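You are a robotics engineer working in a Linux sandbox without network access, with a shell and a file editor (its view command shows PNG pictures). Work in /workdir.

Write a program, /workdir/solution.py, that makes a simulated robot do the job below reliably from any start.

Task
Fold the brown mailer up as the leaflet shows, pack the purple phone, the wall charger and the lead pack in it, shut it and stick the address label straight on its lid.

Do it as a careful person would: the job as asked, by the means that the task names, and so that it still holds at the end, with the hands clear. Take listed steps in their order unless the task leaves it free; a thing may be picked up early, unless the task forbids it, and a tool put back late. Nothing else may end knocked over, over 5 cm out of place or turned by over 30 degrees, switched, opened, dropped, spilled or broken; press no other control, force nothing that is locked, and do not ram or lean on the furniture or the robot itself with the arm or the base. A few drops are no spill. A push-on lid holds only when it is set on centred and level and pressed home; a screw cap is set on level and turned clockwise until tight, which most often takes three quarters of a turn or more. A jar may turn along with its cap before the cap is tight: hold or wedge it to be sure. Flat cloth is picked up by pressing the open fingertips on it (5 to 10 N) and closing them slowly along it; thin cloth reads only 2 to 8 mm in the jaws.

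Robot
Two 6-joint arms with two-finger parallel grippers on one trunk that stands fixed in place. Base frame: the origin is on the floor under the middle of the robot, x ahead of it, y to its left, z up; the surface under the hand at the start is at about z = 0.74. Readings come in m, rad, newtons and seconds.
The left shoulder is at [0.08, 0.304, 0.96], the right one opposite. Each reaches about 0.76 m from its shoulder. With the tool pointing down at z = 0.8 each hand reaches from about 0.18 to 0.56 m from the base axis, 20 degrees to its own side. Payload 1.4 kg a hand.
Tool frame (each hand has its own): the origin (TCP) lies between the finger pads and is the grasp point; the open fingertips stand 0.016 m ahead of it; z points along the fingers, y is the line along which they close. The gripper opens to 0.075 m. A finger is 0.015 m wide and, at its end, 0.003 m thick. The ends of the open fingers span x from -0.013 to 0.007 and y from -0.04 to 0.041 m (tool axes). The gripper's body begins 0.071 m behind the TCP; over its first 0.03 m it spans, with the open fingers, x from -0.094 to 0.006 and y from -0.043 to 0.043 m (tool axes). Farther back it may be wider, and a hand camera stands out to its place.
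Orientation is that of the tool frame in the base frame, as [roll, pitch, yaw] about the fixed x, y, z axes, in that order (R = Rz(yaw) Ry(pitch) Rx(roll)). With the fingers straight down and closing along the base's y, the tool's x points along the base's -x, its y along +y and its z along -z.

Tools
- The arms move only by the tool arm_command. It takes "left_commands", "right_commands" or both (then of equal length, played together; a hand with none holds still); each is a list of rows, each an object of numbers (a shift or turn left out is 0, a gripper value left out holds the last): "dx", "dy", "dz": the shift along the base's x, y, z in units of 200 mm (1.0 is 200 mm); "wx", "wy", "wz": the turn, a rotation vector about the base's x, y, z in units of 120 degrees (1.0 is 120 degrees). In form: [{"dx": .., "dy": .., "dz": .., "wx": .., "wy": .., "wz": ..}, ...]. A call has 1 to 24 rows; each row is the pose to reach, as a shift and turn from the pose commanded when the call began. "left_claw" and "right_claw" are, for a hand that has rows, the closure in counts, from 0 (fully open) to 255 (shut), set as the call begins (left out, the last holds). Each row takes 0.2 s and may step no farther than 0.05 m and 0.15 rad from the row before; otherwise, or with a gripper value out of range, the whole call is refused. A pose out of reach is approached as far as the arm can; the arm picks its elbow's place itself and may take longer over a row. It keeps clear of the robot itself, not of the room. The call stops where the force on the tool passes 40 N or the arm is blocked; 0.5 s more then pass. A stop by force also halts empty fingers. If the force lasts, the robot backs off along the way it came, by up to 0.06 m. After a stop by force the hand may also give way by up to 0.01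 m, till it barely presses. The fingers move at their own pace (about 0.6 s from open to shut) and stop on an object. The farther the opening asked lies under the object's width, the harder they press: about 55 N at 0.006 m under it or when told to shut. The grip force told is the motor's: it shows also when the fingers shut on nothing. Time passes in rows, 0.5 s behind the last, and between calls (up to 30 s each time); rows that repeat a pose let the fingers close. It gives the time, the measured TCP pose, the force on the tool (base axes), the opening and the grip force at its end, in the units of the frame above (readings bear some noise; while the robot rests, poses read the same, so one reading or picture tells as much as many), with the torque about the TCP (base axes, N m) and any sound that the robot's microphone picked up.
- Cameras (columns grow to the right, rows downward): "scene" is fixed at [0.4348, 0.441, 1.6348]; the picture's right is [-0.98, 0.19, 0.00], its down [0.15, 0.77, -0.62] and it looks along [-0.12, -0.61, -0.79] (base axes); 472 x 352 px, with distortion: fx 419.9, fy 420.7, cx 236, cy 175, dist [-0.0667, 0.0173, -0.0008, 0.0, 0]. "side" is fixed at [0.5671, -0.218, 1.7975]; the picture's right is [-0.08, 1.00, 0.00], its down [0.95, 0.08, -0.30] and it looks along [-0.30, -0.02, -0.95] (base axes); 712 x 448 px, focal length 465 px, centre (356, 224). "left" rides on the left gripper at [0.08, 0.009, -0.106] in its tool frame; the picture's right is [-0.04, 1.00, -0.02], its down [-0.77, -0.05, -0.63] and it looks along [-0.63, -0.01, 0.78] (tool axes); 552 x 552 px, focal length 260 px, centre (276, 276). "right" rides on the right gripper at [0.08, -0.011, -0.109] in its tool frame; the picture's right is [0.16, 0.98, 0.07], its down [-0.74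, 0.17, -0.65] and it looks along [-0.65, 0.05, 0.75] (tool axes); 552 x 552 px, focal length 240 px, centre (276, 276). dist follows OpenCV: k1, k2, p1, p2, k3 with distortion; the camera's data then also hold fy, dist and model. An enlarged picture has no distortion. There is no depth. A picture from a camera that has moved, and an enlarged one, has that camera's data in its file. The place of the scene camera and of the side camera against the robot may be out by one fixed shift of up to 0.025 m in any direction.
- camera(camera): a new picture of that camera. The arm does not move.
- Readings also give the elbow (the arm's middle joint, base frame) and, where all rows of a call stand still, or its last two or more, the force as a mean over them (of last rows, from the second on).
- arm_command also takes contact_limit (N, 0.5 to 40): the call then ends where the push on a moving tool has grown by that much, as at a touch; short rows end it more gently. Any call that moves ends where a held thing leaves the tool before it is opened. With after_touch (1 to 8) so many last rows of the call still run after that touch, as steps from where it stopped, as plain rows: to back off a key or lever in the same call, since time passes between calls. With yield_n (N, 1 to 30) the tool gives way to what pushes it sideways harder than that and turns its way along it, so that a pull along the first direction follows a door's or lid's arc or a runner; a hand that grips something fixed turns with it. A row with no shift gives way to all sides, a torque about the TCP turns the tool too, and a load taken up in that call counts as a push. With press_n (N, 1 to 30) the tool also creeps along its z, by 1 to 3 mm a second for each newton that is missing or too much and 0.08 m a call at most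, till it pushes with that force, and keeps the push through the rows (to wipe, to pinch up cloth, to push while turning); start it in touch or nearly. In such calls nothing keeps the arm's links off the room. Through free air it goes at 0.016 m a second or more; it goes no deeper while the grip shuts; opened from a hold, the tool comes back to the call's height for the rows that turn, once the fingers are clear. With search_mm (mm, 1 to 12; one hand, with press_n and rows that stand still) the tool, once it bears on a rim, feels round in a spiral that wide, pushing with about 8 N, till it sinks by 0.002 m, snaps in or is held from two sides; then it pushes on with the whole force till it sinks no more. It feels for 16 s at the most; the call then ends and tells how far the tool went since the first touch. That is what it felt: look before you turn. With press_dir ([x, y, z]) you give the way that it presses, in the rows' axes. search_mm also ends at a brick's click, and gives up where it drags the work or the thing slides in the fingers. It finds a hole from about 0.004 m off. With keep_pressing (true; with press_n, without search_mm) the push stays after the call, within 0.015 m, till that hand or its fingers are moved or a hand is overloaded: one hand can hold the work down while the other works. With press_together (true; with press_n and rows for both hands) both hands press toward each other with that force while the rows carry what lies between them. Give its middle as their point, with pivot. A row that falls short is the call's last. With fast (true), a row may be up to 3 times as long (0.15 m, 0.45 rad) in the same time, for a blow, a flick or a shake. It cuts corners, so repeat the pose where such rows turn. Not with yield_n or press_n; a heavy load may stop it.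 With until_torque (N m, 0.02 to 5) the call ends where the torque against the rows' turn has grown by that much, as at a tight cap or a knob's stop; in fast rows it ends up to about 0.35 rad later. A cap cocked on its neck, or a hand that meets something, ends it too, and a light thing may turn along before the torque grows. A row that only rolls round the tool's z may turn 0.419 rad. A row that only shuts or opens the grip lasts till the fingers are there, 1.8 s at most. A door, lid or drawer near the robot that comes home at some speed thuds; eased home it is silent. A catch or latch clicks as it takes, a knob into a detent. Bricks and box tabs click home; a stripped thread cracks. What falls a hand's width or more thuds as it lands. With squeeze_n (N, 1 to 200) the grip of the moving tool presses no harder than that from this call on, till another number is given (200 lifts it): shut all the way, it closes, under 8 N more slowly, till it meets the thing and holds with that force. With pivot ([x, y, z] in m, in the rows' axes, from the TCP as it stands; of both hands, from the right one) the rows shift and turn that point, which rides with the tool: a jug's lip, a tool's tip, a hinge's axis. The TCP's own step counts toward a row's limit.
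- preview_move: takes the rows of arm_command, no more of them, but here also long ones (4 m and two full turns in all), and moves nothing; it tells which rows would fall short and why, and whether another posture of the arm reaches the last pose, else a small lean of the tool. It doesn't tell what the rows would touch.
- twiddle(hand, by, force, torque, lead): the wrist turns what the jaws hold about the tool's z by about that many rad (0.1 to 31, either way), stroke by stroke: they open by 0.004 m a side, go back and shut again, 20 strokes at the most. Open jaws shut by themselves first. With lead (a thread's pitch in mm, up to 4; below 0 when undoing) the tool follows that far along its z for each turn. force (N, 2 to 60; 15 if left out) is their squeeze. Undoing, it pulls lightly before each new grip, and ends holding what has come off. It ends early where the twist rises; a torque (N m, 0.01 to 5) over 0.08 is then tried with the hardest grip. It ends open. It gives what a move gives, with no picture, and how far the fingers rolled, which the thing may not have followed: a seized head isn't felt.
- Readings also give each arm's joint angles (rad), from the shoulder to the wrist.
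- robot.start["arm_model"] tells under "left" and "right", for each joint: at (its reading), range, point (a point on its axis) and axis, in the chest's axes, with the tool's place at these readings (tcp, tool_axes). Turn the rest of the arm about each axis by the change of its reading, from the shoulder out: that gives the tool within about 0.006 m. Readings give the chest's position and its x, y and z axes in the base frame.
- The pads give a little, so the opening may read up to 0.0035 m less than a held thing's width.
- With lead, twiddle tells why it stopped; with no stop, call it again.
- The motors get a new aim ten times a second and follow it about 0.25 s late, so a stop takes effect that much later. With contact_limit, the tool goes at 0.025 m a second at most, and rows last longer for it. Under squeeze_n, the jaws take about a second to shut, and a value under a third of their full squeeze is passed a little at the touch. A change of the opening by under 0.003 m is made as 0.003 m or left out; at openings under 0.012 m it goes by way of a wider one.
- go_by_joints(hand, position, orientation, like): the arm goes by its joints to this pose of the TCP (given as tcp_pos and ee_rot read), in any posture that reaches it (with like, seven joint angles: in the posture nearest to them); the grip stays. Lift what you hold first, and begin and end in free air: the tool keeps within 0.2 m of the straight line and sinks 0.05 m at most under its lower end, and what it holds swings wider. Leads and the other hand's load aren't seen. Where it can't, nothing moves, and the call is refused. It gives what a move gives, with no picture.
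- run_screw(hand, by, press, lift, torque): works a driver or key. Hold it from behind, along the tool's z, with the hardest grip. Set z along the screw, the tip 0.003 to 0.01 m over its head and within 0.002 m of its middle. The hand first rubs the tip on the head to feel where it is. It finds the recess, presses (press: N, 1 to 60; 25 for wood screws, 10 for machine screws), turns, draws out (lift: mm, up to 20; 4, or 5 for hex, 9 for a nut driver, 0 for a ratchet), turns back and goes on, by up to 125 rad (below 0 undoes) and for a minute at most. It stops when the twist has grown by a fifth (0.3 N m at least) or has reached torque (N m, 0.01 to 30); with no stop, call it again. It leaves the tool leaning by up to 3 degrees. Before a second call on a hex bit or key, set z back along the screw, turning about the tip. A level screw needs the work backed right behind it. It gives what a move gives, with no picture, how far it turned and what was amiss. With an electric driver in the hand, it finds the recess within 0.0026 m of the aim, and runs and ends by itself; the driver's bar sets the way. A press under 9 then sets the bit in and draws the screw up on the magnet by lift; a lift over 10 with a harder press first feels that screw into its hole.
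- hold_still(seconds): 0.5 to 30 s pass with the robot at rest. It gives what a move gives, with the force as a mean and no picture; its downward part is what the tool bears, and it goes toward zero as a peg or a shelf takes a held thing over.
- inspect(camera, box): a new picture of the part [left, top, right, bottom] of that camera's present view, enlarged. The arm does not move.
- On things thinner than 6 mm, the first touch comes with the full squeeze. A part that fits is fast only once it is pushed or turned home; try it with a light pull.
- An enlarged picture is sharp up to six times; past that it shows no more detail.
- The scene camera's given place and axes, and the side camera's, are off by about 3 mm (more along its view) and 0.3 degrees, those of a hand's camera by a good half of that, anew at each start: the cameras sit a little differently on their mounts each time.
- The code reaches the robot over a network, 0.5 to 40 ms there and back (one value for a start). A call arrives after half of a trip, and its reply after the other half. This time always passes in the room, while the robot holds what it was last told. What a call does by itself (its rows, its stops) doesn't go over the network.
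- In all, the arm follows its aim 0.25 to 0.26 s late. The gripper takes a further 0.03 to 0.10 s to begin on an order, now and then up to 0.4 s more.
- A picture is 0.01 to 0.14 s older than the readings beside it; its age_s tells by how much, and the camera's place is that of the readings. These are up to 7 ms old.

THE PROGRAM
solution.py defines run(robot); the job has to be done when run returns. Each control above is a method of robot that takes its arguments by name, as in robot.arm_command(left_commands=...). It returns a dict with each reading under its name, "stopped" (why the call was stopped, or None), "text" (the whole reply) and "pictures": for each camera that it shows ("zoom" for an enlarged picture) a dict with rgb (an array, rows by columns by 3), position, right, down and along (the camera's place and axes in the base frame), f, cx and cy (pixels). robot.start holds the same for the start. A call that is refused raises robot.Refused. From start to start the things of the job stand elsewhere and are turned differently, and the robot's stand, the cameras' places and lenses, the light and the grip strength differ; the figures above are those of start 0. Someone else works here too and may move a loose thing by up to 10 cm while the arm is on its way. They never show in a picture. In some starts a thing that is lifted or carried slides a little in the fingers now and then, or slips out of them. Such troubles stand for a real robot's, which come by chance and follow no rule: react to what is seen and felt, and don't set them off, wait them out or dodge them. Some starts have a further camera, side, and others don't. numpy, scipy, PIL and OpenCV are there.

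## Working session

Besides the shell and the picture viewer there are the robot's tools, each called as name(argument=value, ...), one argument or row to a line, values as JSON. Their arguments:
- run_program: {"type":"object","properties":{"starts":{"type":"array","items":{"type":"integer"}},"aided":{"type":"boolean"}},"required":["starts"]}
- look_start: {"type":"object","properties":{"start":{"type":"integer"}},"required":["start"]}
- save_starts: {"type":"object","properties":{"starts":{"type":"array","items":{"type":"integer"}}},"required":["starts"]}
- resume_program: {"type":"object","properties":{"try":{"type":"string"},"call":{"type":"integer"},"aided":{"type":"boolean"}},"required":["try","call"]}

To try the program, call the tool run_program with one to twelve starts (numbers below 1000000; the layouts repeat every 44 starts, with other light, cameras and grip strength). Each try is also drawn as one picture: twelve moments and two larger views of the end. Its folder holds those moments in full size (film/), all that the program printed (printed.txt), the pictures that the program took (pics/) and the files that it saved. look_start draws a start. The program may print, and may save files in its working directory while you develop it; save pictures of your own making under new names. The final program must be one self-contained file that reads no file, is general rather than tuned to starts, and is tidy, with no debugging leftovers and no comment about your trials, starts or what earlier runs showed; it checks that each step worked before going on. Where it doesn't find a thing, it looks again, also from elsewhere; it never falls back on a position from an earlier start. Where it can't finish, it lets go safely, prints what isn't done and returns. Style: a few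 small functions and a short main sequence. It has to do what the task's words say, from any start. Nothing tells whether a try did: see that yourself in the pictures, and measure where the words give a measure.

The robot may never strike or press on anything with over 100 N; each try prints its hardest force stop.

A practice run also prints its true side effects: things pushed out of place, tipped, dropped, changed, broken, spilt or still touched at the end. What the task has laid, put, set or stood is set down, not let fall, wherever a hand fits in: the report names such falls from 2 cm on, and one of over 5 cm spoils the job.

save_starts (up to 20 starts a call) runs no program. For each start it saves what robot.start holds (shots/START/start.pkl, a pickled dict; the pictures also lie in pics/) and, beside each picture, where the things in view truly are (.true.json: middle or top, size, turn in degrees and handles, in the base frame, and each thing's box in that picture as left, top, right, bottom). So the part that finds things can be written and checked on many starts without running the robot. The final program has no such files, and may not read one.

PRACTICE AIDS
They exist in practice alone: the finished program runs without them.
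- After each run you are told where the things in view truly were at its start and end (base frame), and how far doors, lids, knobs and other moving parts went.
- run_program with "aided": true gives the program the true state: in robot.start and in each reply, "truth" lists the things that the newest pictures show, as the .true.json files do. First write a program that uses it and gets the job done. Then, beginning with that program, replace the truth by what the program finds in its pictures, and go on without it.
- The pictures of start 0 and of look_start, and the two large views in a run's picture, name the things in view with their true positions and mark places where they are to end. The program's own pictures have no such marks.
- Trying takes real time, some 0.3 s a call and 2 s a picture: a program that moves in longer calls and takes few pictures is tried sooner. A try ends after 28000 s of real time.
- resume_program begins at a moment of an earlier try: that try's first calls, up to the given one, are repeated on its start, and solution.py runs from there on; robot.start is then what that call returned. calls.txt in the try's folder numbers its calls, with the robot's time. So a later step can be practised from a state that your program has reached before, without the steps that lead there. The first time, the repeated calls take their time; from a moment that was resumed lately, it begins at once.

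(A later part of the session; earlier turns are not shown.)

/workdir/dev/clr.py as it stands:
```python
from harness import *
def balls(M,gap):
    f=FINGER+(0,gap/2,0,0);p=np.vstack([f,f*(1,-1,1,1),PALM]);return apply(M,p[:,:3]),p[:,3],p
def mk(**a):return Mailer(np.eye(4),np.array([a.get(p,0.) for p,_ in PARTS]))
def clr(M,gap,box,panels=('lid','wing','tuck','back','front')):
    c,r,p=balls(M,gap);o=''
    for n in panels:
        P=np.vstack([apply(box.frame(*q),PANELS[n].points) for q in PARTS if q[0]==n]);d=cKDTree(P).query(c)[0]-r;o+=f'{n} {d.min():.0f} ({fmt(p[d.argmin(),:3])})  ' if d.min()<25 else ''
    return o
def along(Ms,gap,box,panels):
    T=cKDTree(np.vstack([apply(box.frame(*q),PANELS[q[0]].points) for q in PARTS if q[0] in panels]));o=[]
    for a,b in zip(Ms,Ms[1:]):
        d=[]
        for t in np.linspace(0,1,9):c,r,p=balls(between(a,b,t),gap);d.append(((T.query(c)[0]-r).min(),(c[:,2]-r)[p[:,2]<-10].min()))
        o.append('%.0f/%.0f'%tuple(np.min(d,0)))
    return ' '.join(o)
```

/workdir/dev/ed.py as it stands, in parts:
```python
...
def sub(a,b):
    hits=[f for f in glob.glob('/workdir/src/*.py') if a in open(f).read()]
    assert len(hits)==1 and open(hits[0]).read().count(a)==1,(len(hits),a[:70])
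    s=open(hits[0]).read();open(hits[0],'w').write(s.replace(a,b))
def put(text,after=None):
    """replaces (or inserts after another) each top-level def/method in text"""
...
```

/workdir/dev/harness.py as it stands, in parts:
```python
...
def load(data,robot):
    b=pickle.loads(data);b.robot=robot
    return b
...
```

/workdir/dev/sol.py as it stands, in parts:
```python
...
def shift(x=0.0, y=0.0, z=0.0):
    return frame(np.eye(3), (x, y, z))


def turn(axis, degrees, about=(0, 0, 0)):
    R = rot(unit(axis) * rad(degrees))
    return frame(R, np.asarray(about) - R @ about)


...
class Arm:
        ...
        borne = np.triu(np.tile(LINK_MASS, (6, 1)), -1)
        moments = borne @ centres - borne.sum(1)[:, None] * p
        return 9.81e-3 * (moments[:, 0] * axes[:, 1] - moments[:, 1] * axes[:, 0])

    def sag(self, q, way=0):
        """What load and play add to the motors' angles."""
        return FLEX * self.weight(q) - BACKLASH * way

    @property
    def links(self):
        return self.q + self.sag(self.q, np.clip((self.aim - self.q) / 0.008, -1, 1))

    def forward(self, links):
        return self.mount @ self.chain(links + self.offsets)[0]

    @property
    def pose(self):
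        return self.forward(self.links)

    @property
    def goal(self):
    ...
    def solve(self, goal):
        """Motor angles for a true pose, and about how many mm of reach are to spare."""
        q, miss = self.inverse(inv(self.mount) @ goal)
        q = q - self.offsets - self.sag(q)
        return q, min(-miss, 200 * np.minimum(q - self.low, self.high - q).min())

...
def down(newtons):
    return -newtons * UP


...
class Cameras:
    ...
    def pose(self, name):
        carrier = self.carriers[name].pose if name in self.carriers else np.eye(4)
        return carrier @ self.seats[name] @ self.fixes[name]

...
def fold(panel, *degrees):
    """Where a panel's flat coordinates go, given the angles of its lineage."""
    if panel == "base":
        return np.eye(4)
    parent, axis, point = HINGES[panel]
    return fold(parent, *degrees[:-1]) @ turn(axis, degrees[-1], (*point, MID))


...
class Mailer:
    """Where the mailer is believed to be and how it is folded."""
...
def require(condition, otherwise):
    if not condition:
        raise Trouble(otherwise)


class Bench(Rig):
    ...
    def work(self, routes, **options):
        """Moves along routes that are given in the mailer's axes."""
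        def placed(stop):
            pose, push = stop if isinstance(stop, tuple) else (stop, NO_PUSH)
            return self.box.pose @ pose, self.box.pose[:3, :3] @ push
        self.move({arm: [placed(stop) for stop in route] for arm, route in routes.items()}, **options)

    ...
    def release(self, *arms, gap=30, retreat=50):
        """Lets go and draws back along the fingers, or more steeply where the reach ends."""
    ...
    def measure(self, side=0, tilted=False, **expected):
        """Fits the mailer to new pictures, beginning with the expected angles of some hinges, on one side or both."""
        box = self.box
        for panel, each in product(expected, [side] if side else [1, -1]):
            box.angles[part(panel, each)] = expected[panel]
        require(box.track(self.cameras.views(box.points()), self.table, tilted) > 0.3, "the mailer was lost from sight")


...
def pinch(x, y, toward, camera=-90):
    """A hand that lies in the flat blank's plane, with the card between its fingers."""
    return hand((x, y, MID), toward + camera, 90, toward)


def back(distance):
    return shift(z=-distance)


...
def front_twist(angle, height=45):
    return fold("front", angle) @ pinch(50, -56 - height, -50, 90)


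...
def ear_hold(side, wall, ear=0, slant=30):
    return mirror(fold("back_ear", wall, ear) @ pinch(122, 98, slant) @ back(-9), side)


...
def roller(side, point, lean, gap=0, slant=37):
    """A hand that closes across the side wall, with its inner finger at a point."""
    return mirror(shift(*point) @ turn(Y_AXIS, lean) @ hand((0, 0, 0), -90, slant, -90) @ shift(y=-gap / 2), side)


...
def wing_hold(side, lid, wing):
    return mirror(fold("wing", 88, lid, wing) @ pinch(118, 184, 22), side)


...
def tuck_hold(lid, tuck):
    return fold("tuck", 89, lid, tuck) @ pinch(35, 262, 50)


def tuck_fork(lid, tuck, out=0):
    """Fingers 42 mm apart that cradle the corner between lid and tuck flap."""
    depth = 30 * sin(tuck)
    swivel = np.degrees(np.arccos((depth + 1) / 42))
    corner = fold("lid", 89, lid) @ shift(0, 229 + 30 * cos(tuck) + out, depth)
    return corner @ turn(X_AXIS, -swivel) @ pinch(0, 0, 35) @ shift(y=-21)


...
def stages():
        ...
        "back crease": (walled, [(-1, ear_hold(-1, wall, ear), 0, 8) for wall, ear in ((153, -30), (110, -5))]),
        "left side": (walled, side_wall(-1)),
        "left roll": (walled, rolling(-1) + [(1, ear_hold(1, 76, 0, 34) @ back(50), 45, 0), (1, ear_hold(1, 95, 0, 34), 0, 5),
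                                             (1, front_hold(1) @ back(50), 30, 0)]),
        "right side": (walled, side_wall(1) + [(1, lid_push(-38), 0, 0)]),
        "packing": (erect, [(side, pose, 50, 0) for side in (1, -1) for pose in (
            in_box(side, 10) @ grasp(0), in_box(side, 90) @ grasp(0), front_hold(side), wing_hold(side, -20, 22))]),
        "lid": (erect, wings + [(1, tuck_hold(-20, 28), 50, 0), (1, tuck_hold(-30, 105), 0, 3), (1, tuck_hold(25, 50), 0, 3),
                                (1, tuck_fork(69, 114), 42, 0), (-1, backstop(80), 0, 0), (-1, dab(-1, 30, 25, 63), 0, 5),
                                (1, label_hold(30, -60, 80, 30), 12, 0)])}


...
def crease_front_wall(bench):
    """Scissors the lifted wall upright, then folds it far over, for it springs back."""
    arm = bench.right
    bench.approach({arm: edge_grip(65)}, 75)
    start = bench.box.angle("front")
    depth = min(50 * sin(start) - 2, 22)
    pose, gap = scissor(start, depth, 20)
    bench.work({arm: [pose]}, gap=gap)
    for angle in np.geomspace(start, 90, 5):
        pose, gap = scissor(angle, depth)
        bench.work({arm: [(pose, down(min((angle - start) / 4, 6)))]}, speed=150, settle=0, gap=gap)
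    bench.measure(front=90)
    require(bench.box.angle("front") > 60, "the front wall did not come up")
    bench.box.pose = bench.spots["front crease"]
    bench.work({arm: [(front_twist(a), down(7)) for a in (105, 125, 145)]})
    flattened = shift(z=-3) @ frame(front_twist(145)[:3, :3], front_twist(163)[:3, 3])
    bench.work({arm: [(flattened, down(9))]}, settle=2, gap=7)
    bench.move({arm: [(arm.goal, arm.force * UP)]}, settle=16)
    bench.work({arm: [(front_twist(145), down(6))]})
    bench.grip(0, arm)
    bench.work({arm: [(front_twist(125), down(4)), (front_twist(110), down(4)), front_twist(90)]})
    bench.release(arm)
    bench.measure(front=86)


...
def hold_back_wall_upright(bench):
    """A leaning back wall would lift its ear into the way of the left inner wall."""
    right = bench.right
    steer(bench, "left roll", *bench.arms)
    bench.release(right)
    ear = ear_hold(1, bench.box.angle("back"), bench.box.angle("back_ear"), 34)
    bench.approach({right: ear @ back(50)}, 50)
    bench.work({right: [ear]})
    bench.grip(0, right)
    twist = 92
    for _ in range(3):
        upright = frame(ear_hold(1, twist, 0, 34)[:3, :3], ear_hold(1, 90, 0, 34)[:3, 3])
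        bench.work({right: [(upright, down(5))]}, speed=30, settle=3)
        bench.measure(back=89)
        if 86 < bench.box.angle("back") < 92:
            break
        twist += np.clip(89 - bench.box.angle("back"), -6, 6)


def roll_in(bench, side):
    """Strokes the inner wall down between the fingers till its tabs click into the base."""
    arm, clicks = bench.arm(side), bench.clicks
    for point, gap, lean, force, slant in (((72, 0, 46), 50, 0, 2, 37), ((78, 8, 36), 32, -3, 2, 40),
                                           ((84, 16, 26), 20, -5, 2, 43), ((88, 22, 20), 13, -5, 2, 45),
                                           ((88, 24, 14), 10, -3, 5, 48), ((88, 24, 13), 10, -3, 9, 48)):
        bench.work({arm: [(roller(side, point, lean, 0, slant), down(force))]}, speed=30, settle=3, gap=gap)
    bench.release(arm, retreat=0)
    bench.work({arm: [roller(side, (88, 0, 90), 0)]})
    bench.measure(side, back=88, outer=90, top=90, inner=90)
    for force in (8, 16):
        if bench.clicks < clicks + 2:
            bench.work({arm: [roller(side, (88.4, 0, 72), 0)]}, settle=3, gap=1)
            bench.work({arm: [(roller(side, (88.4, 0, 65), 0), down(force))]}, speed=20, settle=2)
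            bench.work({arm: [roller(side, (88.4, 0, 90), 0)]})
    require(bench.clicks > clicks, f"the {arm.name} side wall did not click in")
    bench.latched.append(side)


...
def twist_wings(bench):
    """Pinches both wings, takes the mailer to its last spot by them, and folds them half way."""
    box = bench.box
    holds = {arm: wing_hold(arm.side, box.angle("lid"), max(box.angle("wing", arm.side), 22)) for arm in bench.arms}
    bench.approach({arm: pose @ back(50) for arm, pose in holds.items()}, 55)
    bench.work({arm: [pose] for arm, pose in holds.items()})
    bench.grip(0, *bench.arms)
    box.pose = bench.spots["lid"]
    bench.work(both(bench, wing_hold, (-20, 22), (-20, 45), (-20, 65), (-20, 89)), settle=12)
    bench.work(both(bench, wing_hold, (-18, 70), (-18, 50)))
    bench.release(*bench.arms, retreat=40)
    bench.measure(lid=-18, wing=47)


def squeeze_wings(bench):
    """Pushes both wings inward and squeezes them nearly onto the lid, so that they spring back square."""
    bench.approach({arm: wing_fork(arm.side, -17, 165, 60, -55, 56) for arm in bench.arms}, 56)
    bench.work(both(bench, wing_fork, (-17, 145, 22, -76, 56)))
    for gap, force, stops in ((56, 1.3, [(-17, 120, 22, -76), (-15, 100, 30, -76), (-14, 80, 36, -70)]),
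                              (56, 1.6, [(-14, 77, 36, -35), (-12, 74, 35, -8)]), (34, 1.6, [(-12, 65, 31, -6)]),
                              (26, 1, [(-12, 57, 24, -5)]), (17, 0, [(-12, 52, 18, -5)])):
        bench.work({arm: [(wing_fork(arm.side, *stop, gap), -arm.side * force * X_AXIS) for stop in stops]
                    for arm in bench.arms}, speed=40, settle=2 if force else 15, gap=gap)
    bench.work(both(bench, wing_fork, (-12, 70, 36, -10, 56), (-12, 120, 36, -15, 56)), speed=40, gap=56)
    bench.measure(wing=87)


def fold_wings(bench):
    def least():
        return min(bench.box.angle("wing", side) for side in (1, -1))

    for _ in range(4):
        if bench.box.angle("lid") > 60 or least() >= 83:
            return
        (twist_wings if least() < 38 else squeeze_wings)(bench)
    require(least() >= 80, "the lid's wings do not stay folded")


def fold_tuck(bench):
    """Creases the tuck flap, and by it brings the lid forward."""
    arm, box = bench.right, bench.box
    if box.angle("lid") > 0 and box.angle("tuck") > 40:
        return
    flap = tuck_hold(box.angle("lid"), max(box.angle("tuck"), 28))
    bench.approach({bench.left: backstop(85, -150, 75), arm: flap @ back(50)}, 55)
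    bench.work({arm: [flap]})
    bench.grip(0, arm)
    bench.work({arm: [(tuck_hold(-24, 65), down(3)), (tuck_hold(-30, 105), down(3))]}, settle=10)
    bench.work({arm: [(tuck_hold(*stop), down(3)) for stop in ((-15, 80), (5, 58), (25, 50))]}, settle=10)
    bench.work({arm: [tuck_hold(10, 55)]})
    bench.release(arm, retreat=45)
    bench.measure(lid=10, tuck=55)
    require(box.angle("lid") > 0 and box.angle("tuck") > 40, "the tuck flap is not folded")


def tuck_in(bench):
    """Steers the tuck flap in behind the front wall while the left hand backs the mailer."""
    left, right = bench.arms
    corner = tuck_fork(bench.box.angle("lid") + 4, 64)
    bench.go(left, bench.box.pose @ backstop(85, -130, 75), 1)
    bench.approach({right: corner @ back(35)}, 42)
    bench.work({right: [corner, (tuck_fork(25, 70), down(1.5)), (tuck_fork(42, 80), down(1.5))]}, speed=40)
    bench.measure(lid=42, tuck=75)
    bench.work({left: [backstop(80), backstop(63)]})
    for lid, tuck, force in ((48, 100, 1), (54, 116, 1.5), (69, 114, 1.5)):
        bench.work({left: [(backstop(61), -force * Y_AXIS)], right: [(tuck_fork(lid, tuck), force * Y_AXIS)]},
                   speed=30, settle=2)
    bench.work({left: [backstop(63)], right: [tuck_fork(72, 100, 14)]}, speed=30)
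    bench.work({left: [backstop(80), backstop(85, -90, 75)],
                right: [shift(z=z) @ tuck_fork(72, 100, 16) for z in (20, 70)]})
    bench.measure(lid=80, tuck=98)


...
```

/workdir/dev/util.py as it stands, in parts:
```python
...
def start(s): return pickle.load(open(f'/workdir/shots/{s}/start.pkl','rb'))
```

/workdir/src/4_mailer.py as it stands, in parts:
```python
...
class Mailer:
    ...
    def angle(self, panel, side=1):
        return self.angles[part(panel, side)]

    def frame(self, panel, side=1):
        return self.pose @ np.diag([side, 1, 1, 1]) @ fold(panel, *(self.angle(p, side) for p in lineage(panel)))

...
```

```bash
cd /workdir && ./last 1 400 720
```

```text
#401 [393 20 -110] F=88 B=70 rfe=-11 lfe=90 rbe=-4 lbe=90 lo=90 lt=88 li=91 |r g1/52 f0 0 -1 p110 59 37
#402 |r g30/0 f0 0 0 p111 59 37
#403 |r g30/0 f0 -1 1 p152 63 65
== #403 Bench.release b.right t496 [393 20 -110] 
#409 hold7 LOOK0 [393 20 -110] : e-0 2 2 lfe-5 lbe+4 q0.81 ~B91
#410 hold8 |l g40/0 f-1 0 1 p-55 -63 46
#411 hold9 [391 21 -109] |l g2/52 f0 0 -1 p-57 -60 45
#412 hold12 [384 96 -92] B=91 |l g2/52 f0 0 -1 p-56 -61 45
#413 hold13 |l g2/52 f-1 0 -11 p-59 -62 42
#417 hold14 LOOK1 [384 96 -92] : e-2 3 2 lbe+5 rt+4 q0.76 ~
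#419 lean_lid_b3 go [384 97 -91] |r g0/39 f0 0 0 p53 11 147
#420 lean_lid_b4 B=84 L=-31 |r g0/39 f0 1 -1 p49 115 139
#421 lean_lid_b5 L=-14 |r g0/40 f0 0 0 p51 44 159
#425 lean_lid_b6 LOOK2 [384 97 -91] : e-2 2 1 lbe+7 q0.75 ~
#426 fold_ear6 go [384 98 -91] |r g0/40 f-1 0 0 p167 96 44
#428 fold_ear7 B=87 rbe=152 |r g0/40 f-1 1 -2 p49 33 19
#429 fold_ear8 rbe=87 |r g0/39 f-1 0 -1 p118 19 84
#433 fold_ear9 LOOK3 [384 98 -91] : e-2 2 1 lbe-6 q0.81 ~
#436 fold_ear7 rfe=154 |r g0/40 f0 0 1 p54 -35 27
#437 fold_ear8 rfe=88 |r g0/40 f0 0 0 p116 -18 82
#441 fold_ear9 LOOK4 [384 98 -91] : e-2 2 1 lbe-6 q0.80 ~
#443 raise_side5 [385 102 -91 t6] |l g2/52 f1 0 -1 p-60 -61 39
#444 raise_side6 [385 103 -91 t6] ro=3 |r g0/40 f0 1 0 p200 -5 4
#445 raise_side7 [383 101 -91 t6] ro=10 rt=6 ri=6 |l g2/52 f2 0 -14 p-58 -64 37
#446 raise_side8 ro=49 |r g0/40 f-1 1 -2 p157 -2 80
#447 raise_side9 ro=90 |r g66/0 f0 1 -2 p115 -5 89
#448 raise_side10 [384 101 -91] rbe=90 rt=63 ri=13 |l g2/52 f2 0 -14 p-59 -58 44|r g66/0 f0 0 -2 p83 -5 72
#452 raise_side13 LOOK5 [384 101 -91] : e-2 3 1 rfe-4 rbe-8 rt-22 ri+24 q0.72 ~
#454 roll_in6 rt=104 |r g50/0 f0 0 -1 p70 -3 43
#456 roll_in6 [384 102 -91] ri=35 |r g32/1 f0 2 -4 p75 0 36
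#458 roll_in6 [385 102 -91] ri=59 |r g19/3 f-1 7 -10 p82 2 35
 ! stops so far: 1, the hardest at 40 N
 ! stopped in row 3 (right hand): the force on the tool passed its limit at 40 N (the readings are from after the
#460 roll_in6 [388 106 -89] rfe=94 rt=86 ri=82 |r g15/10 f0 0 0 p85 4 35
TROUBLE 459 stopped in row 3 (right hand): the force on the tool passed its limit at 40 N (the readings are from after the stop)
```

```bash
cd /workdir
./py <<'E'
from ed import *
put('''def roll_in(bench, side):
    """Squeezes the inner wall down against the outer one, and presses on them till the tabs click into the base."""
    arm, clicks = bench.arm(side), bench.clicks
    for point, gap, lean, force, slant in (((72, 2, 46), 50, 0, 2, 37), ((77, 4, 37), 35, -3, 2, 39),
                                           ((80, 4, 25), 29, -5, 1.5, 41), ((86, 0, 23), 17, -5, 0, 41),
                                           ((89, 0, 25), 8, -2, 0, 41)):
        bench.work({arm: [(roller(side, point, lean, 0, slant), down(force))]}, speed=30, settle=3, gap=gap)
    bench.release(arm, retreat=0)
    bench.work({arm: [roller(side, (88, 0, 90), 0)]})
    bench.measure(side, back=88, outer=90, top=90, inner=90)
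    for force in (8, 14):
        if bench.clicks < clicks + 2:
            bench.work({arm: [roller(side, (88.4, 0, 72), 0)]}, settle=3, gap=1)
            bench.work({arm: [(roller(side, (88.4, 0, 65), 0), down(force))]}, speed=20, settle=2)
            bench.work({arm: [roller(side, (88.4, 0, 90), 0)]})
    require(bench.clicks > clicks, f"the {arm.name} side wall did not click in")
    bench.latched.append(side)
''')
E
./do "Bench.release b.right;hold -1,'right side';lean_lid_back;fold_ear 1,'back_ear';fold_ear 1,'front_ear';raise_side_wall 1,92;roll_in 1;hold -1,'packing';Bench.release b.left;pack;fold_wings;fold_tuck;shut_lid;stick_label" cheat "roll_in"
```

```text
(no output)
```

resume_program(
  try="082_start1",
  call=400,
  aided=true,
)

```text
start 1: the program ran to its end; ended at 773 s after 199 calls; force stops 0; side effects: none; picture: runs/084_start1/film.png
truly, at the start (base frame, m): brown mailer middle [0.315, 0.036, 0.747], turned -91.0 degrees; purple phone middle [0.376, 0.336, 0.754], turned 58.0 degrees; brown mailer inside top [0.319, 0.036, 0.748], turned -91.0 degrees; wall charger middle [0.566, 0.234, 0.754], turned -128.0 degrees; lead pack middle [0.496, 0.357, 0.754], turned 136.0 degrees; address label middle [0.469, -0.295, 0.821], turned -100.0 degrees; brown mailer right front ear middle [0.228, -0.076, 0.747], turned to -0.0 degrees (shut 90.0, open 0.0); brown mailer front wall middle [0.229, 0.037, 0.747], turned to 0.0 degrees (shut 90.0, open 0.0); brown mailer right outer wall middle [0.314, -0.086, 0.747], turned to -0.0 degrees (shut 90.0, open 0.0); brown mailer right wall top middle [0.313, -0.12, 0.747], turned to 0.0 degrees (shut 90.0, open 0.0); brown mailer left inner wall middle [0.317, 0.224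, 0.747], turned to 0.0 degrees (shut 90.0, open 0.0); brown mailer left wall top middle [0.317, 0.191, 0.747], turned to 0.0 degrees (shut 90.0, open 0.0); brown mailer right inner wall middle [0.313, -0.152, 0.747], turned to 0.0 degrees (shut 90.0, open 0.0); brown mailer left outer wall middle [0.317, 0.158, 0.747], turned to -0.0 degrees (shut 90.0, open 0.0); brown mailer right back ear middle [0.399, -0.078, 0.747], turned to 0.0 degrees (shut 90.0, open 0.0); brown mailer back wall middle [0.402, 0.035, 0.747], turned to -0.0 degrees (shut 90.0, open 0.0)
truly, at the end (base frame, m): brown mailer middle [0.364, 0.02, 0.747], turned -78.0 degrees; purple phone middle [0.361, 0.022, 0.756], turned 15.0 degrees; brown mailer inside top [0.368, 0.021, 0.748], turned -78.0 degrees; wall charger middle [0.367, 0.011, 0.787], turned -76.0 degrees; lead pack middle [0.365, 0.018, 0.771], turned 105.0 degrees; address label middle [0.469, -0.295, 0.821], turned -100.0 degrees; brown mailer left lid wing middle [0.394, 0.11, 0.869], turned to 91.9 degrees (shut 90.0, open 0.0); brown mailer left back ear middle [0.376, 0.113, 0.777], turned to 89.5 degrees (shut 90.0, open 0.0); brown mailer right lid wing middle [0.432, -0.057, 0.869], turned to 72.4 degrees (shut 90.0, open 0.0); brown mailer left wall top middle [0.345, 0.107, 0.809], turned to 88.8 degrees (shut 90.0, open 0.0); brown mailer left outer wall middle [0.345, 0.109, 0.778], turned to 89.6 degrees (shut 90.0, open 0.0); brown mailer left inner wall middle [0.346, 0.104, 0.779], turned to 90.5 degrees (shut 90.0, open 0.0); brown mailer tuck flap middle [0.455, 0.04, 0.942], turned to -1.5 degrees (shut 90.0, open 0.0); brown mailer right wall top middle [0.383, -0.067, 0.809], turned to 88.5 degrees (shut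 90.0, open 0.0); brown mailer lid middle [0.433, 0.035, 0.862], turned to -13.9 degrees (shut 90.0, open 0.0); brown mailer left front ear middle [0.315, 0.1, 0.776], turned to 89.5 degrees (shut 90.0, open 0.0)
truly, parts that move: brown mailer right front ear turns from 90 (shut) to 0 (open) degrees: -0 at the start, -11 to 153.8 on the way, 89.5 at the end; brown mailer front wall turns from 90 (shut) to 0 (open) degrees: 0 at the start, 0 to 90.1 on the way, 90 at the end; brown mailer right outer wall turns from 90 (shut) to 0 (open) degrees: -0 at the start, -0 to 90.4 on the way, 89.6 at the end; brown mailer right wall top turns from 90 (shut) to 0 (open) degrees: 0 at the start, 0 to 103.9 on the way, 88.5 at the end; brown mailer left inner wall turns from 90 (shut) to 0 (open) degrees: 0 at the start, 0 to 91.1 on the way, 90.5 at the end; brown mailer left wall top turns from 90 (shut) to 0 (open) degrees: 0 at the start, 0 to 88.8 on the way, 88.8 at the end; brown mailer right inner wall turns from 90 (shut) to 0 (open) degrees: 0 at the start, 0 to 96.4 on the way, 90.8 at the end; brown mailer left outer wall turns from 90 (shut) to 0 (open) degrees: -0 at the start, -0 to 89.6 on the way, 89.6 at the end
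```

```bash
cd /workdir && ./last 1 452 720
```

```text
#452 raise_side13 LOOK5 [382 99 -91] : e-1 2 1 rfe-6 rt-24 ri+27 q0.76 ~
== #448 raise_side_wall 1,92 t572 [382 99 -91] 
#454 roll_in6 rbe=90 rt=104 |r g50/0 f0 1 -1 p69 -2 42
#456 roll_in6 ri=34 |r g35/0 f1 1 -2 p72 -1 35
#458 roll_in6 [383 100 -91] ri=51 |r g28/1 f0 1 -2 p78 1 25
#460 roll_in6 [382 100 -92] rfe=91 rt=86 ri=82 |r g17/5 f0 0 -1 p83 5 23
 ! stopped in row 3 (right hand): the held thing left the tool
#463 roll_in6 [382 100 -91] ri=95 |r g7/1 f0 -1 1 p87 3 24
#465 roll_in7 |r g7/1 f0 0 0 p86 3 24
#467 roll_in7 |r g30/0 f0 0 1 p87 3 24
#469 roll_in7 [383 100 -91] |r g30/0 f0 1 -1 p87 2 25
#471 roll_in8 |r g30/0 f0 0 0 p86 1 89
#475 roll_in9 LOOK6 [383 100 -91] : e-2 3 1 rbe+6 rt+5 lt-6 q0.80 ~
#477 roll_in12 |r g0/38 f0 0 0 p87 0 72
 ! heard: click, click
#479 roll_in13 [383 101 -92] ri=91 |r g0/39 f0 1 -8 p89 -1 65
#481 roll_in14 |r g0/39 f0 0 1 p85 3 90
== #480 roll_in 1 t594 [383 101 -92] 
#482 hold12 [370 38 -86 t3] |l g2/52 f-1 0 1 p-57 -60 42
#483 hold13 [370 39 -86 t3] |l g2/52 f0 0 -12 p-58 -61 40
#487 hold14 LOOK7 [370 39 -86 t3] : e-1 2 1 q0.76 ~
== #483 hold -1,'packing' t598 [370 39 -86 t3] 
#488 [368 36 -86 t3] |l g2/52 f-3 0 2 p-57 -60 42
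#489 [368 37 -87] |l g30/0 f0 0 0 p-57 -59 44
#490 [366 46 -88] |l g30/0 f0 -1 0 p-88 -59 73
== #490 Bench.release b.left t604 [366 46 -88] 
#494 pack5 LOOK8 [366 46 -88] : e-0 1 2 q0.82 ~
#502 ITEM9 phone 0.48 e-4 -2 2
#503 carry8 |l g75/0 f0 0 0 p-295 14 5
#504 carry9 |l g48/20 f0 0 0 p-297 13 5
#505 carry11 |l g48/10 f0 -1 1 p-294 16 36
#508 carry14 |l g48/11 f0 1 -2 p-2 1 8
#509 carry16 |l g62/0 f0 0 0 p-1 3 3
#510 carry17 |l g62/0 f0 0 1 p2 7 93
#514 pack5 LOOK10 [366 46 -88] : e-1 -1 2 q0.77 ~rfe87 lbe94
#520 ITEM11 lead 0.50 e-9 -1 2
#521 carry8 |l g75/0 f0 0 1 p-320 132 5
#522 carry9 |l g47/10 f0 0 -1 p-316 131 1
#523 carry11 |l g47/11 f0 0 1 p-320 134 38
#526 carry14 |l g47/11 f0 0 1 p0 2 17
#527 carry16 |l g61/0 f0 0 1 p1 2 17
#528 carry17 |l g61/0 f0 0 1 p5 6 92
#532 pack5 LOOK12 [366 46 -88] : e-1 -2 2 q0.66 ~rfe86 lbe96 lo100
#538 ITEM13 charg 0.48 e-11 -6 -1
#539 carry8 |l g75/0 f0 1 -1 p-200 205 3
#540 carry9 |l g42/0 f0 1 -1 p-201 205 3
#541 carry11 |l g34/11 f0 0 0 p-200 205 38
#544 carry14 |l g34/10 f0 0 -1 p0 3 36
#545 carry16 |l g48/0 f0 0 -1 p1 3 33
#546 carry17 |l g48/0 f0 0 0 p3 5 92
== #546 pack t699 [366 46 -88] 
#553 twist_wing4 LOOK14 [366 46 -88] : e-1 1 2 lbe+7 lo+8 lt+4 q0.74 ~rfe83
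#554 twist_wing5 |l g55/0 f-1 0 1 p-117 56 132|r g55/0 f0 0 0 p113 64 130
#555 moved purple phone 358 51 759
#555 moved wall charger 361 40 790
#555 moved lead pack 361 46 774
#555 twist_wing6 [362 47 -87] rw=22 lw=21 |l g1/51 f1 0 -1 p-114 63 132|r g1/52 f0 0 -1 p113 65 132
#556 moved purple phone 367 21 761
#556 moved wall charger 372 10 792
#556 moved lead pack 371 17 776
#556 twist_wing8 [372 17 -85 t2] L=-18 rw=90 lw=88 |l g1/52 f0 1 -2 p-87 57 136|r g1/52 f0 2 -3 p80 57 137
#557 moved purple phone 374 23 759
#557 twist_wing9 [377 18 -85] rw=51 lw=49 |l g1/52 f1 1 -2 p-106 58 136|r g1/52 f0 0 -1 p101 58 136
#558 twist_wing10 [378 18 -85] |l g1/52 f0 0 0 p-106 58 136|r g1/52 f0 0 0 p102 58 136
#559 twist_wing10 L=-13 rw=48 |l g30/0 f-1 -1 1 p-106 59 137|r g30/0 f0 0 0 p101 58 137
#560 twist_wing10 |l g30/0 f1 1 -2 p-132 40 161|r g30/0 f0 -1 1 p125 40 161
#564 twist_wing11 LOOK15 [378 18 -85] : e-1 2 1 rbe-6 lo+5 rt-6 lt+5 ri+5 q0.75 ~rfe81
#570 squeeze_wi2 LOOK16 [378 18 -85] : e-0 1 1 lo+5 q0.68 ~rfe83
#571 squeeze_wi3 |l g56/0 f0 1 -1 p-173 64 137|r g56/0 f1 0 0 p165 69 138
#572 squeeze_wi7 rw=101 lw=103 |l g56/0 f3 2 -2 p-109 51 142|r g56/0 f-2 0 -1 p105 55 141
#573 squeeze_wi7 [378 18 -86] L=-19 rw=107 lw=107 |l g56/0 f1 0 0 p-80 65 138|r g56/0 f-1 0 0 p72 69 138
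#574 squeeze_wi7 [378 23 -84] L=-13 rw=115 lw=132 |l g34/0 f1 1 1 p-62 60 139|r g34/1 f-1 0 1 p70 62 139
#575 squeeze_wi7 [375 24 -84] rw=132 lw=149 |l g24/0 f1 1 0 p-54 65 137|r g26/1 f-1 1 0 p64 67 137
#576 squeeze_wi7 [372 25 -83] rw=145 lw=163 |l g17/0 f0 1 0 p-44 71 138|r g17/1 f-1 0 -1 p64 73 136
#577 squeeze_wi9 rw=82 lw=92 |l g56/0 f2 1 -1 p-121 74 135|r g56/0 f-1 0 -1 p134 69 135
#581 squeeze_wi10 LOOK17 [372 25 -83] : e0 2 1 rbe-7 lo+7 q0.73 ~rfe84 lfe85
== #577 fold_wings t748 [372 25 -83] 
#587 fold_tuck6 LOOK18 [372 25 -83] : e0 3 1 lo+5 lt+5 q0.78 ~rfe83 rbe83
#588 moved purple phone 359 29 759
#588 moved wall charger 365 18 790
#588 moved lead pack 363 24 774
#588 fold_tuck7 [363 27 -78] L=-21 |r g56/0 f0 0 -1 p42 91 212
#589 fold_tuck8 [362 27 -78] B=90 L=-14 |r g0/38 f0 0 1 p44 84 201
#590 fold_tuck9 L=-17 rw=72 |r g0/38 f0 1 -1 p47 77 134
#591 fold_tuck10 L=-14 |r g0/38 f0 -1 0 p40 -20 146
#592 fold_tuck11 |r g0/38 f0 0 -1 p39 16 186
#593 fold_tuck12 |r g0/38 f0 1 0 p38 16 187
#594 fold_tuck12 |r g30/0 f1 -1 0 p39 17 189
#595 fold_tuck12 |r g30/0 f1 -3 1 p65 -15 203
#599 fold_tuck13 LOOK19 [362 27 -78] : e-0 1 2 lt-4 q0.86 ~rfe83 rbe83
TROUBLE 595 the tuck flap is not folded
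```

```bash
cd /workdir
./py <<'E'
from ed import *
put('''def turned_like(other, pose):
    return frame(other[:3, :3], pose[:3, 3])
''','back')
sub('''    holds = {arm: wing_hold(arm.side, box.angle("lid"), max(box.angle("wing", arm.side), 22)) for arm in bench.arms}
''','''    holds = {arm: turned_like(wing_hold(arm.side, lid, max(wing, 22)), wing_hold(arm.side, lid, wing))
             for arm in bench.arms for lid, wing in [(box.lid, box.angle("wing", arm.side))]}
''')
sub('''    flap = tuck_hold(box.angle("lid"), max(box.angle("tuck"), 28))
''','''    flap = turned_like(tuck_hold(box.lid, max(box.angle("tuck"), 8 - box.lid)), tuck_hold(box.lid, box.angle("tuck")))
''')
put('''    @property
    def lid(self):
        """The lid's angle as it would be on an upright back wall."""
        return self.angle("back") + self.angle("lid") - 89
''','angle')
sub('''frame(ear_hold(1, twist, 0, 34)[:3, :3], ear_hold(1, 90, 0, 34)[:3, 3])''','turned_like(ear_hold(1, twist, 0, 34), ear_hold(1, 90, 0, 34))')
sub('''frame(front_twist(145)[:3, :3], front_twist(163)[:3, 3])''','turned_like(front_twist(145), front_twist(163))')
sub("(17, 0, [(-12, 52, 18, -5)])","(13, 0, [(-12, 52, 14, -5)])")
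sub("least() >= 83","least() >= 86")
sub("least() >= 80","least() >= 83")
sub('tuck_fork(bench.box.angle("lid") + 4, 64)','tuck_fork(bench.box.lid + 4, 64)')
E
grep -n -B2 -A6 "def lid(" src/4_mailer.py
./do "twist_wings;fold_wings;fold_tuck;tuck_in;shut_lid;stick_label" cheat "tuck_in"
```

```text
Traceback (most recent call last):
  File "<stdin>", line 12, in <module>
  File "/workdir/dev/ed.py", line 11, in put
    name=re.match(r' *def (\w+)',t).group(1);t=t.rstrip('\n')+'\n'
         ^^^^^^^^^^^^^^^^^^^^^^^^^^^^^^^^
AttributeError: 'NoneType' object has no attribute 'group'
```

resume_program(
  try="084_start1",
  call=546,
  aided=true,
)

```text
start 1: the program ran to its end; ended at 699 s after 0 calls; force stops 0; side effects: none; picture: runs/085_start1/film.png
truly, at the start (base frame, m): brown mailer middle [0.315, 0.036, 0.747], turned -91.0 degrees; purple phone middle [0.376, 0.336, 0.754], turned 58.0 degrees; brown mailer inside top [0.319, 0.036, 0.748], turned -91.0 degrees; wall charger middle [0.566, 0.234, 0.754], turned -128.0 degrees; lead pack middle [0.496, 0.357, 0.754], turned 136.0 degrees; address label middle [0.469, -0.295, 0.821], turned -100.0 degrees; brown mailer right front ear middle [0.228, -0.076, 0.747], turned to -0.0 degrees (shut 90.0, open 0.0); brown mailer front wall middle [0.229, 0.037, 0.747], turned to 0.0 degrees (shut 90.0, open 0.0); brown mailer right outer wall middle [0.314, -0.086, 0.747], turned to -0.0 degrees (shut 90.0, open 0.0); brown mailer right wall top middle [0.313, -0.12, 0.747], turned to 0.0 degrees (shut 90.0, open 0.0); brown mailer left inner wall middle [0.317, 0.224, 0.747], turned to 0.0 degrees (shut 90.0, open 0.0); brown mailer left wall top middle [0.317, 0.191,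 0.747], turned to 0.0 degrees (shut 90.0, open 0.0); brown mailer right inner wall middle [0.313, -0.152, 0.747], turned to 0.0 degrees (shut 90.0, open 0.0); brown mailer left outer wall middle [0.317, 0.158, 0.747], turned to -0.0 degrees (shut 90.0, open 0.0); brown mailer right back ear middle [0.399, -0.078, 0.747], turned to 0.0 degrees (shut 90.0, open 0.0); brown mailer back wall middle [0.402, 0.035, 0.747], turned to -0.0 degrees (shut 90.0, open 0.0)
truly, at the end (base frame, m): brown mailer middle [0.368, 0.039, 0.747], turned -88.0 degrees; purple phone middle [0.368, 0.044, 0.756], turned 2.0 degrees; brown mailer inside top [0.372, 0.039, 0.748], turned -88.0 degrees; wall charger middle [0.37, 0.031, 0.787], turned -88.0 degrees; lead pack middle [0.369, 0.041, 0.771], turned 92.0 degrees; address label middle [0.469, -0.295, 0.821], turned -100.0 degrees; brown mailer lid middle [0.438, 0.042, 0.862], turned to -13.2 degrees (shut 90.0, open 0.0); brown mailer back wall middle [0.424, 0.041, 0.778], turned to 89.2 degrees (shut 90.0, open 0.0); brown mailer right wall top middle [0.371, -0.05, 0.809], turned to 88.5 degrees (shut 90.0, open 0.0); brown mailer front wall middle [0.312, 0.037, 0.778], turned to 90.0 degrees (shut 90.0, open 0.0); brown mailer left wall top middle [0.364, 0.128, 0.809], turned to 88.8 degrees (shut 90.0, open 0.0); brown mailer right inner wall middle [0.371, -0.047, 0.779], turned to 90.9 degrees (shut 90.0, open 0.0); brown mailer right outer wall middle [0.371, -0.052, 0.778], turned to 89.6 degrees (shut 90.0, open 0.0); brown mailer left inner wall middle [0.365, 0.125, 0.779], turned to 90.5 degrees (shut 90.0, open 0.0); brown mailer right back ear middle [0.403, -0.048, 0.777], turned to 89.5 degrees (shut 90.0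, open 0.0); brown mailer tuck flap middle [0.458, 0.042, 0.943], turned to -0.0 degrees (shut 90.0, open 0.0)
truly, parts that move: brown mailer right front ear turns from 90 (shut) to 0 (open) degrees: -0 at the start, -11 to 153.8 on the way, 89.5 at the end; brown mailer front wall turns from 90 (shut) to 0 (open) degrees: 0 at the start, 0 to 90.1 on the way, 90 at the end; brown mailer right outer wall turns from 90 (shut) to 0 (open) degrees: -0 at the start, -0 to 90.4 on the way, 89.6 at the end; brown mailer right wall top turns from 90 (shut) to 0 (open) degrees: 0 at the start, 0 to 103.9 on the way, 88.5 at the end; brown mailer left inner wall turns from 90 (shut) to 0 (open) degrees: 0 at the start, 0 to 91.1 on the way, 90.5 at the end; brown mailer left wall top turns from 90 (shut) to 0 (open) degrees: 0 at the start, 0 to 88.8 on the way, 88.8 at the end; brown mailer right inner wall turns from 90 (shut) to 0 (open) degrees: 0 at the start, 0 to 96.4 on the way, 90.9 at the end; brown mailer left outer wall turns from 90 (shut) to 0 (open) degrees: -0 at the start, -0 to 89.6 on the way, 89.6 at the end
```

```bash
cd /workdir && sed -i "s/| sed -E 's,/| grep -v ' moved [pwl]' | sed -E 's,/" last; ./last 1 572 720
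```

```text
(no output)
```

```bash
cd /workdir && sed -i 's/box\.lid\b/box.lid()/g' src/92_lid.py && ./py <<'E'
from ed import *
put('''    def lid(self):
        """The lid's angle as it would be on an upright back wall."""
        return self.angle("back") + self.angle("lid") - 89
''','angle')
sub('''frame(ear_hold(1, twist, 0, 34)[:3, :3], ear_hold(1, 90, 0, 34)[:3, 3])''','turned_like(ear_hold(1, twist, 0, 34), ear_hold(1, 90, 0, 34))')
sub('''frame(front_twist(145)[:3, :3], front_twist(163)[:3, 3])''','turned_like(front_twist(145), front_twist(163))')
sub("(17, 0, [(-12, 52, 18, -5)])","(13, 0, [(-12, 52, 14, -5)])")
sub("least() >= 83","least() >= 86")
sub("least() >= 80","least() >= 83")
sub('tuck_fork(bench.box.angle("lid") + 4, 64)','tuck_fork(bench.box.lid() + 4, 64)')
E
./do "twist_wings;fold_wings;fold_tuck;tuck_in;shut_lid;stick_label" cheat "tuck_in"; ./py -c "import sys;sys.path.insert(0,'dev');import sol;print(sol.Mailer.lid)"
```

```text
<function Mailer.lid at 0x7f7d6bb62de0>
```

resume_program(
  try="084_start1",
  call=546,
  aided=true,
)

```text
start 1: the program ran to its end; ended at 777 s after 55 calls; force stops 0; side effects: none; picture: runs/086_start1/film.png
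truly, at the start (base frame, m): brown mailer middle [0.315, 0.036, 0.747], turned -91.0 degrees; purple phone middle [0.376, 0.336, 0.754], turned 58.0 degrees; brown mailer inside top [0.319, 0.036, 0.748], turned -91.0 degrees; wall charger middle [0.566, 0.234, 0.754], turned -128.0 degrees; lead pack middle [0.496, 0.357, 0.754], turned 136.0 degrees; address label middle [0.469, -0.295, 0.821], turned -100.0 degrees; brown mailer right front ear middle [0.228, -0.076, 0.747], turned to -0.0 degrees (shut 90.0, open 0.0); brown mailer front wall middle [0.229, 0.037, 0.747], turned to 0.0 degrees (shut 90.0, open 0.0); brown mailer right outer wall middle [0.314, -0.086, 0.747], turned to -0.0 degrees (shut 90.0, open 0.0); brown mailer right wall top middle [0.313, -0.12, 0.747], turned to 0.0 degrees (shut 90.0, open 0.0); brown mailer left inner wall middle [0.317, 0.224, 0.747], turned to 0.0 degrees (shut 90.0, open 0.0); brown mailer left wall top middle [0.317, 0.191, 0.747], turned to 0.0 degrees (shut 90.0, open 0.0); brown mailer right inner wall middle [0.313, -0.152, 0.747], turned to 0.0 degrees (shut 90.0, open 0.0); brown mailer left outer wall middle [0.317, 0.158, 0.747], turned to -0.0 degrees (shut 90.0, open 0.0); brown mailer right back ear middle [0.399, -0.078, 0.747], turned to 0.0 degrees (shut 90.0, open 0.0); brown mailer back wall middle [0.402, 0.035, 0.747], turned to -0.0 degrees (shut 90.0, open 0.0)
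truly, at the end (base frame, m): brown mailer middle [0.38, 0.007, 0.747], turned -85.0 degrees; purple phone middle [0.365, 0.013, 0.756], turned 5.0 degrees; brown mailer inside top [0.384, 0.007, 0.748], turned -85.0 degrees; wall charger middle [0.368, 0.001, 0.787], turned -85.0 degrees; lead pack middle [0.365, 0.01, 0.771], turned 95.0 degrees; address label middle [0.469, -0.295, 0.821], turned -100.0 degrees; brown mailer left lid wing middle [0.395, 0.09, 0.861], turned to 93.0 degrees (shut 90.0, open 0.0); brown mailer tuck flap middle [0.391, 0.008, 0.929], turned to 54.5 degrees (shut 90.0, open 0.0); brown mailer left back ear middle [0.402, 0.098, 0.776], turned to 89.5 degrees (shut 90.0, open 0.0); brown mailer left wall top middle [0.372, 0.095, 0.809], turned to 88.8 degrees (shut 90.0, open 0.0); brown mailer right lid wing middle [0.41, -0.072, 0.861], turned to 92.6 degrees (shut 90.0, open 0.0); brown mailer left outer wall middle [0.371, 0.098, 0.778], turned to 89.6 degrees (shut 90.0, open 0.0); brown mailer left inner wall middle [0.372, 0.093, 0.779], turned to 90.5 degrees (shut 90.0, open 0.0); brown mailer left front ear middle [0.341, 0.092, 0.776], turned to 89.5 degrees (shut 90.0, open 0.0); brown mailer lid middle [0.425, 0.011, 0.863], turned to 8.4 degrees (shut 90.0, open 0.0); brown mailer right wall top middle [0.388, -0.081, 0.809], turned to 88.5 degrees (shut 90.0, open 0.0)
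truly, parts that move: brown mailer right front ear turns from 90 (shut) to 0 (open) degrees: -0 at the start, -0 to -0 on the way, -0 at the end; brown mailer front wall turns from 90 (shut) to 0 (open) degrees: 0 at the start, 0 to 90 on the way, 90 at the end; brown mailer right outer wall turns from 90 (shut) to 0 (open) degrees: -0 at the start, -0 to 89.6 on the way, 89.6 at the end; brown mailer right wall top turns from 90 (shut) to 0 (open) degrees: 0 at the start, 0 to 88.5 on the way, 88.5 at the end; brown mailer left inner wall turns from 90 (shut) to 0 (open) degrees: 0 at the start, 0 to 90.5 on the way, 90.5 at the end; brown mailer left wall top turns from 90 (shut) to 0 (open) degrees: 0 at the start, 0 to 88.8 on the way, 88.8 at the end; brown mailer right inner wall turns from 90 (shut) to 0 (open) degrees: 0 at the start, 0 to 90.9 on the way, 90.9 at the end; brown mailer left outer wall turns from 90 (shut) to 0 (open) degrees: -0 at the start, -0 to 89.6 on the way, 89.6 at the end
```

```bash
cd /workdir && ./last 1 572 720
```

```text
#572 squeeze_wi7 [377 17 -85] rw=103 lw=102 |l g56/0 f2 2 -2 p-110 49 142|r g56/0 f-2 1 -1 p103 58 141
#573 squeeze_wi7 L=-19 rw=109 lw=106 |l g56/0 f2 0 0 p-81 66 138|r g56/1 f-1 0 0 p69 69 138
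#574 squeeze_wi7 [376 17 -84] L=-16 rw=116 lw=116 |l g34/0 f4 0 -1 p-75 65 138|r g34/1 f-4 0 -2 p69 67 139
#575 squeeze_wi7 [375 18 -84] rw=141 lw=141 |l g26/0 f1 0 0 p-62 65 137|r g26/0 f-1 0 0 p56 67 138
#576 squeeze_wi7 [370 17 -84] rw=165 lw=165 |l g13/0 f1 0 1 p-58 74 136|r g12/0 f-1 1 0 p52 77 136
#577 squeeze_wi9 [370 18 -84] rw=93 lw=93 |l g56/0 f2 1 -1 p-131 71 135|r g56/0 f-1 0 -1 p125 77 136
#581 squeeze_wi10 LOOK3 [370 18 -84] : e1 1 1 rbe-7 q0.82 ~rfe81
== #577 fold_wings t749 [370 18 -84] 
#587 fold_tuck6 LOOK4 [370 18 -84] : e1 1 1 lfe-9 lt-13 li+12 q0.85 ~rfe84 rbe84
#588 fold_tuck7 |r g56/0 f1 0 1 p31 93 203
#589 fold_tuck8 [384 18 -84] T=21 |r g1/52 f0 0 -1 p29 80 203
#590 fold_tuck9 [382 18 -83] L=-25 T=100 |r g1/52 f1 0 -3 p32 70 169
#591 fold_tuck10 [381 18 -83] L=27 T=46 |r g1/52 f1 -2 -2 p33 -30 169
#592 fold_tuck11 [378 14 -85] L=8 T=55 |r g1/52 f0 0 0 p32 5 185
#593 fold_tuck12 |r g1/52 f0 0 0 p33 5 185
#594 fold_tuck12 |r g30/0 f-1 2 -1 p32 5 188
#595 fold_tuck12 |r g30/0 f0 0 0 p61 -24 204
#599 fold_tuck13 LOOK5 [378 14 -85] : e-0 1 2 lfe-8 lbe-8 lt-12 ri+9 li+8 q0.78 ~rfe84 rbe83
== #595 fold_tuck t774 [378 14 -85] 
TROUBLE 600 the right hand is 31 mm short of its goal
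```

```bash
cd /workdir && cat >> dev/clr.py <<'E'
_st=pickle.load(open('/workdir/shots/1/start.pkl','rb'));A={s:Arm(_st,n) for s,n in((-1,'left'),(1,'right'))}
def spot(x,y,w):return shift(x,y,745)@turn(UP,w)
def why(s,P):
    a=A[s];q,sp=a.solve(P);m=200*np.minimum(q-a.low,a.high-q);return f"{sp:.0f}{'r' if sp<m.min()-1e-6 else 'j%d'%m.argmin()}"
E
./py - <<'E'
import sys;sys.path.insert(0,'dev')
from clr import *
def fork(lid,tuck,t=35):
    depth = 30 * sin(tuck);swivel = np.degrees(np.arccos((depth + 1) / 42))
    return fold("lid", 89, lid) @ shift(0, 229 + 30 * cos(tuck), depth) @ turn(X_AXIS, -swivel) @ pinch(0, 0, t) @ shift(y=-21)
for S in((378,14,-85),(370,30,-90),(370,30,-100),(350,0,-90)):
  for t in(35,20):
    print(S,t,[why(1,spot(*S)@fork(l,k,t)@back(b)) for l,k,b in((12,64,35),(12,64,0),(25,70,35),(25,70,0),(35,70,35),(42,80,0),(54,116,0),(69,114,0))])
print(fork(12,64)[:3].round(2),fork(69,114)[:3].round(2))
E
```

```text
(378, 14, -85) 35 ['-24j3', '21r', '78r', '90r', '118j4', '139j4', '150j4', '132j2']
(378, 14, -85) 20 ['48j4', '50j4', '61j4', '67j4', '71j4', '92j4', '100j4', '118j2']
(370, 30, -90) 35 ['37r', '50r', '106r', '114r', '129j4', '156j4', '170j4', '127j2']
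(370, 30, -90) 20 ['53j4', '60j4', '73j4', '84j4', '88j4', '116j4', '126j4', '108j2']
(370, 30, -100) 35 ['90r', '97j4', '126j4', '133j4', '151j4', '177j2', '157j2', '120j2']
(370, 30, -100) 20 ['72j4', '85j4', '101j4', '114j4', '122j4', '130j2', '120j2', '81j3']
(350, 0, -90) 35 ['53j3', '74r', '108j4', '112j4', '125j4', '151j4', '147j2', '98j2']
(350, 0, -90) 20 ['50j4', '55j4', '67j4', '77j4', '80j4', '108j4', '114j2', '81j2']
[[  0.6   0.   -0.8  -0. ]
 [ -0.5  -0.8  -0.3  23.8]
 [ -0.7   0.6  -0.5 167.4]] [[  0.6   0.   -0.8  -0. ]
 [  0.3  -0.9   0.2 -25.6]
 [ -0.8  -0.3  -0.5  82.2]]
```

```bash
cd /workdir && ./py <<'E'
from ed import *
sub("pinch(0, 0, 35) @ shift(y=-21)","pinch(0, 0, 22 + lid / 6) @ shift(y=-21)")
sub("(1, tuck_fork(69, 114), 42, 0),","(1, tuck_fork(10, 64) @ back(35), 42, 0), (1, tuck_fork(69, 114), 42, 0),")
E
./do "tuck_in;shut_lid;stick_label" cheat "tuck_in"
```

```text
(no output)
```

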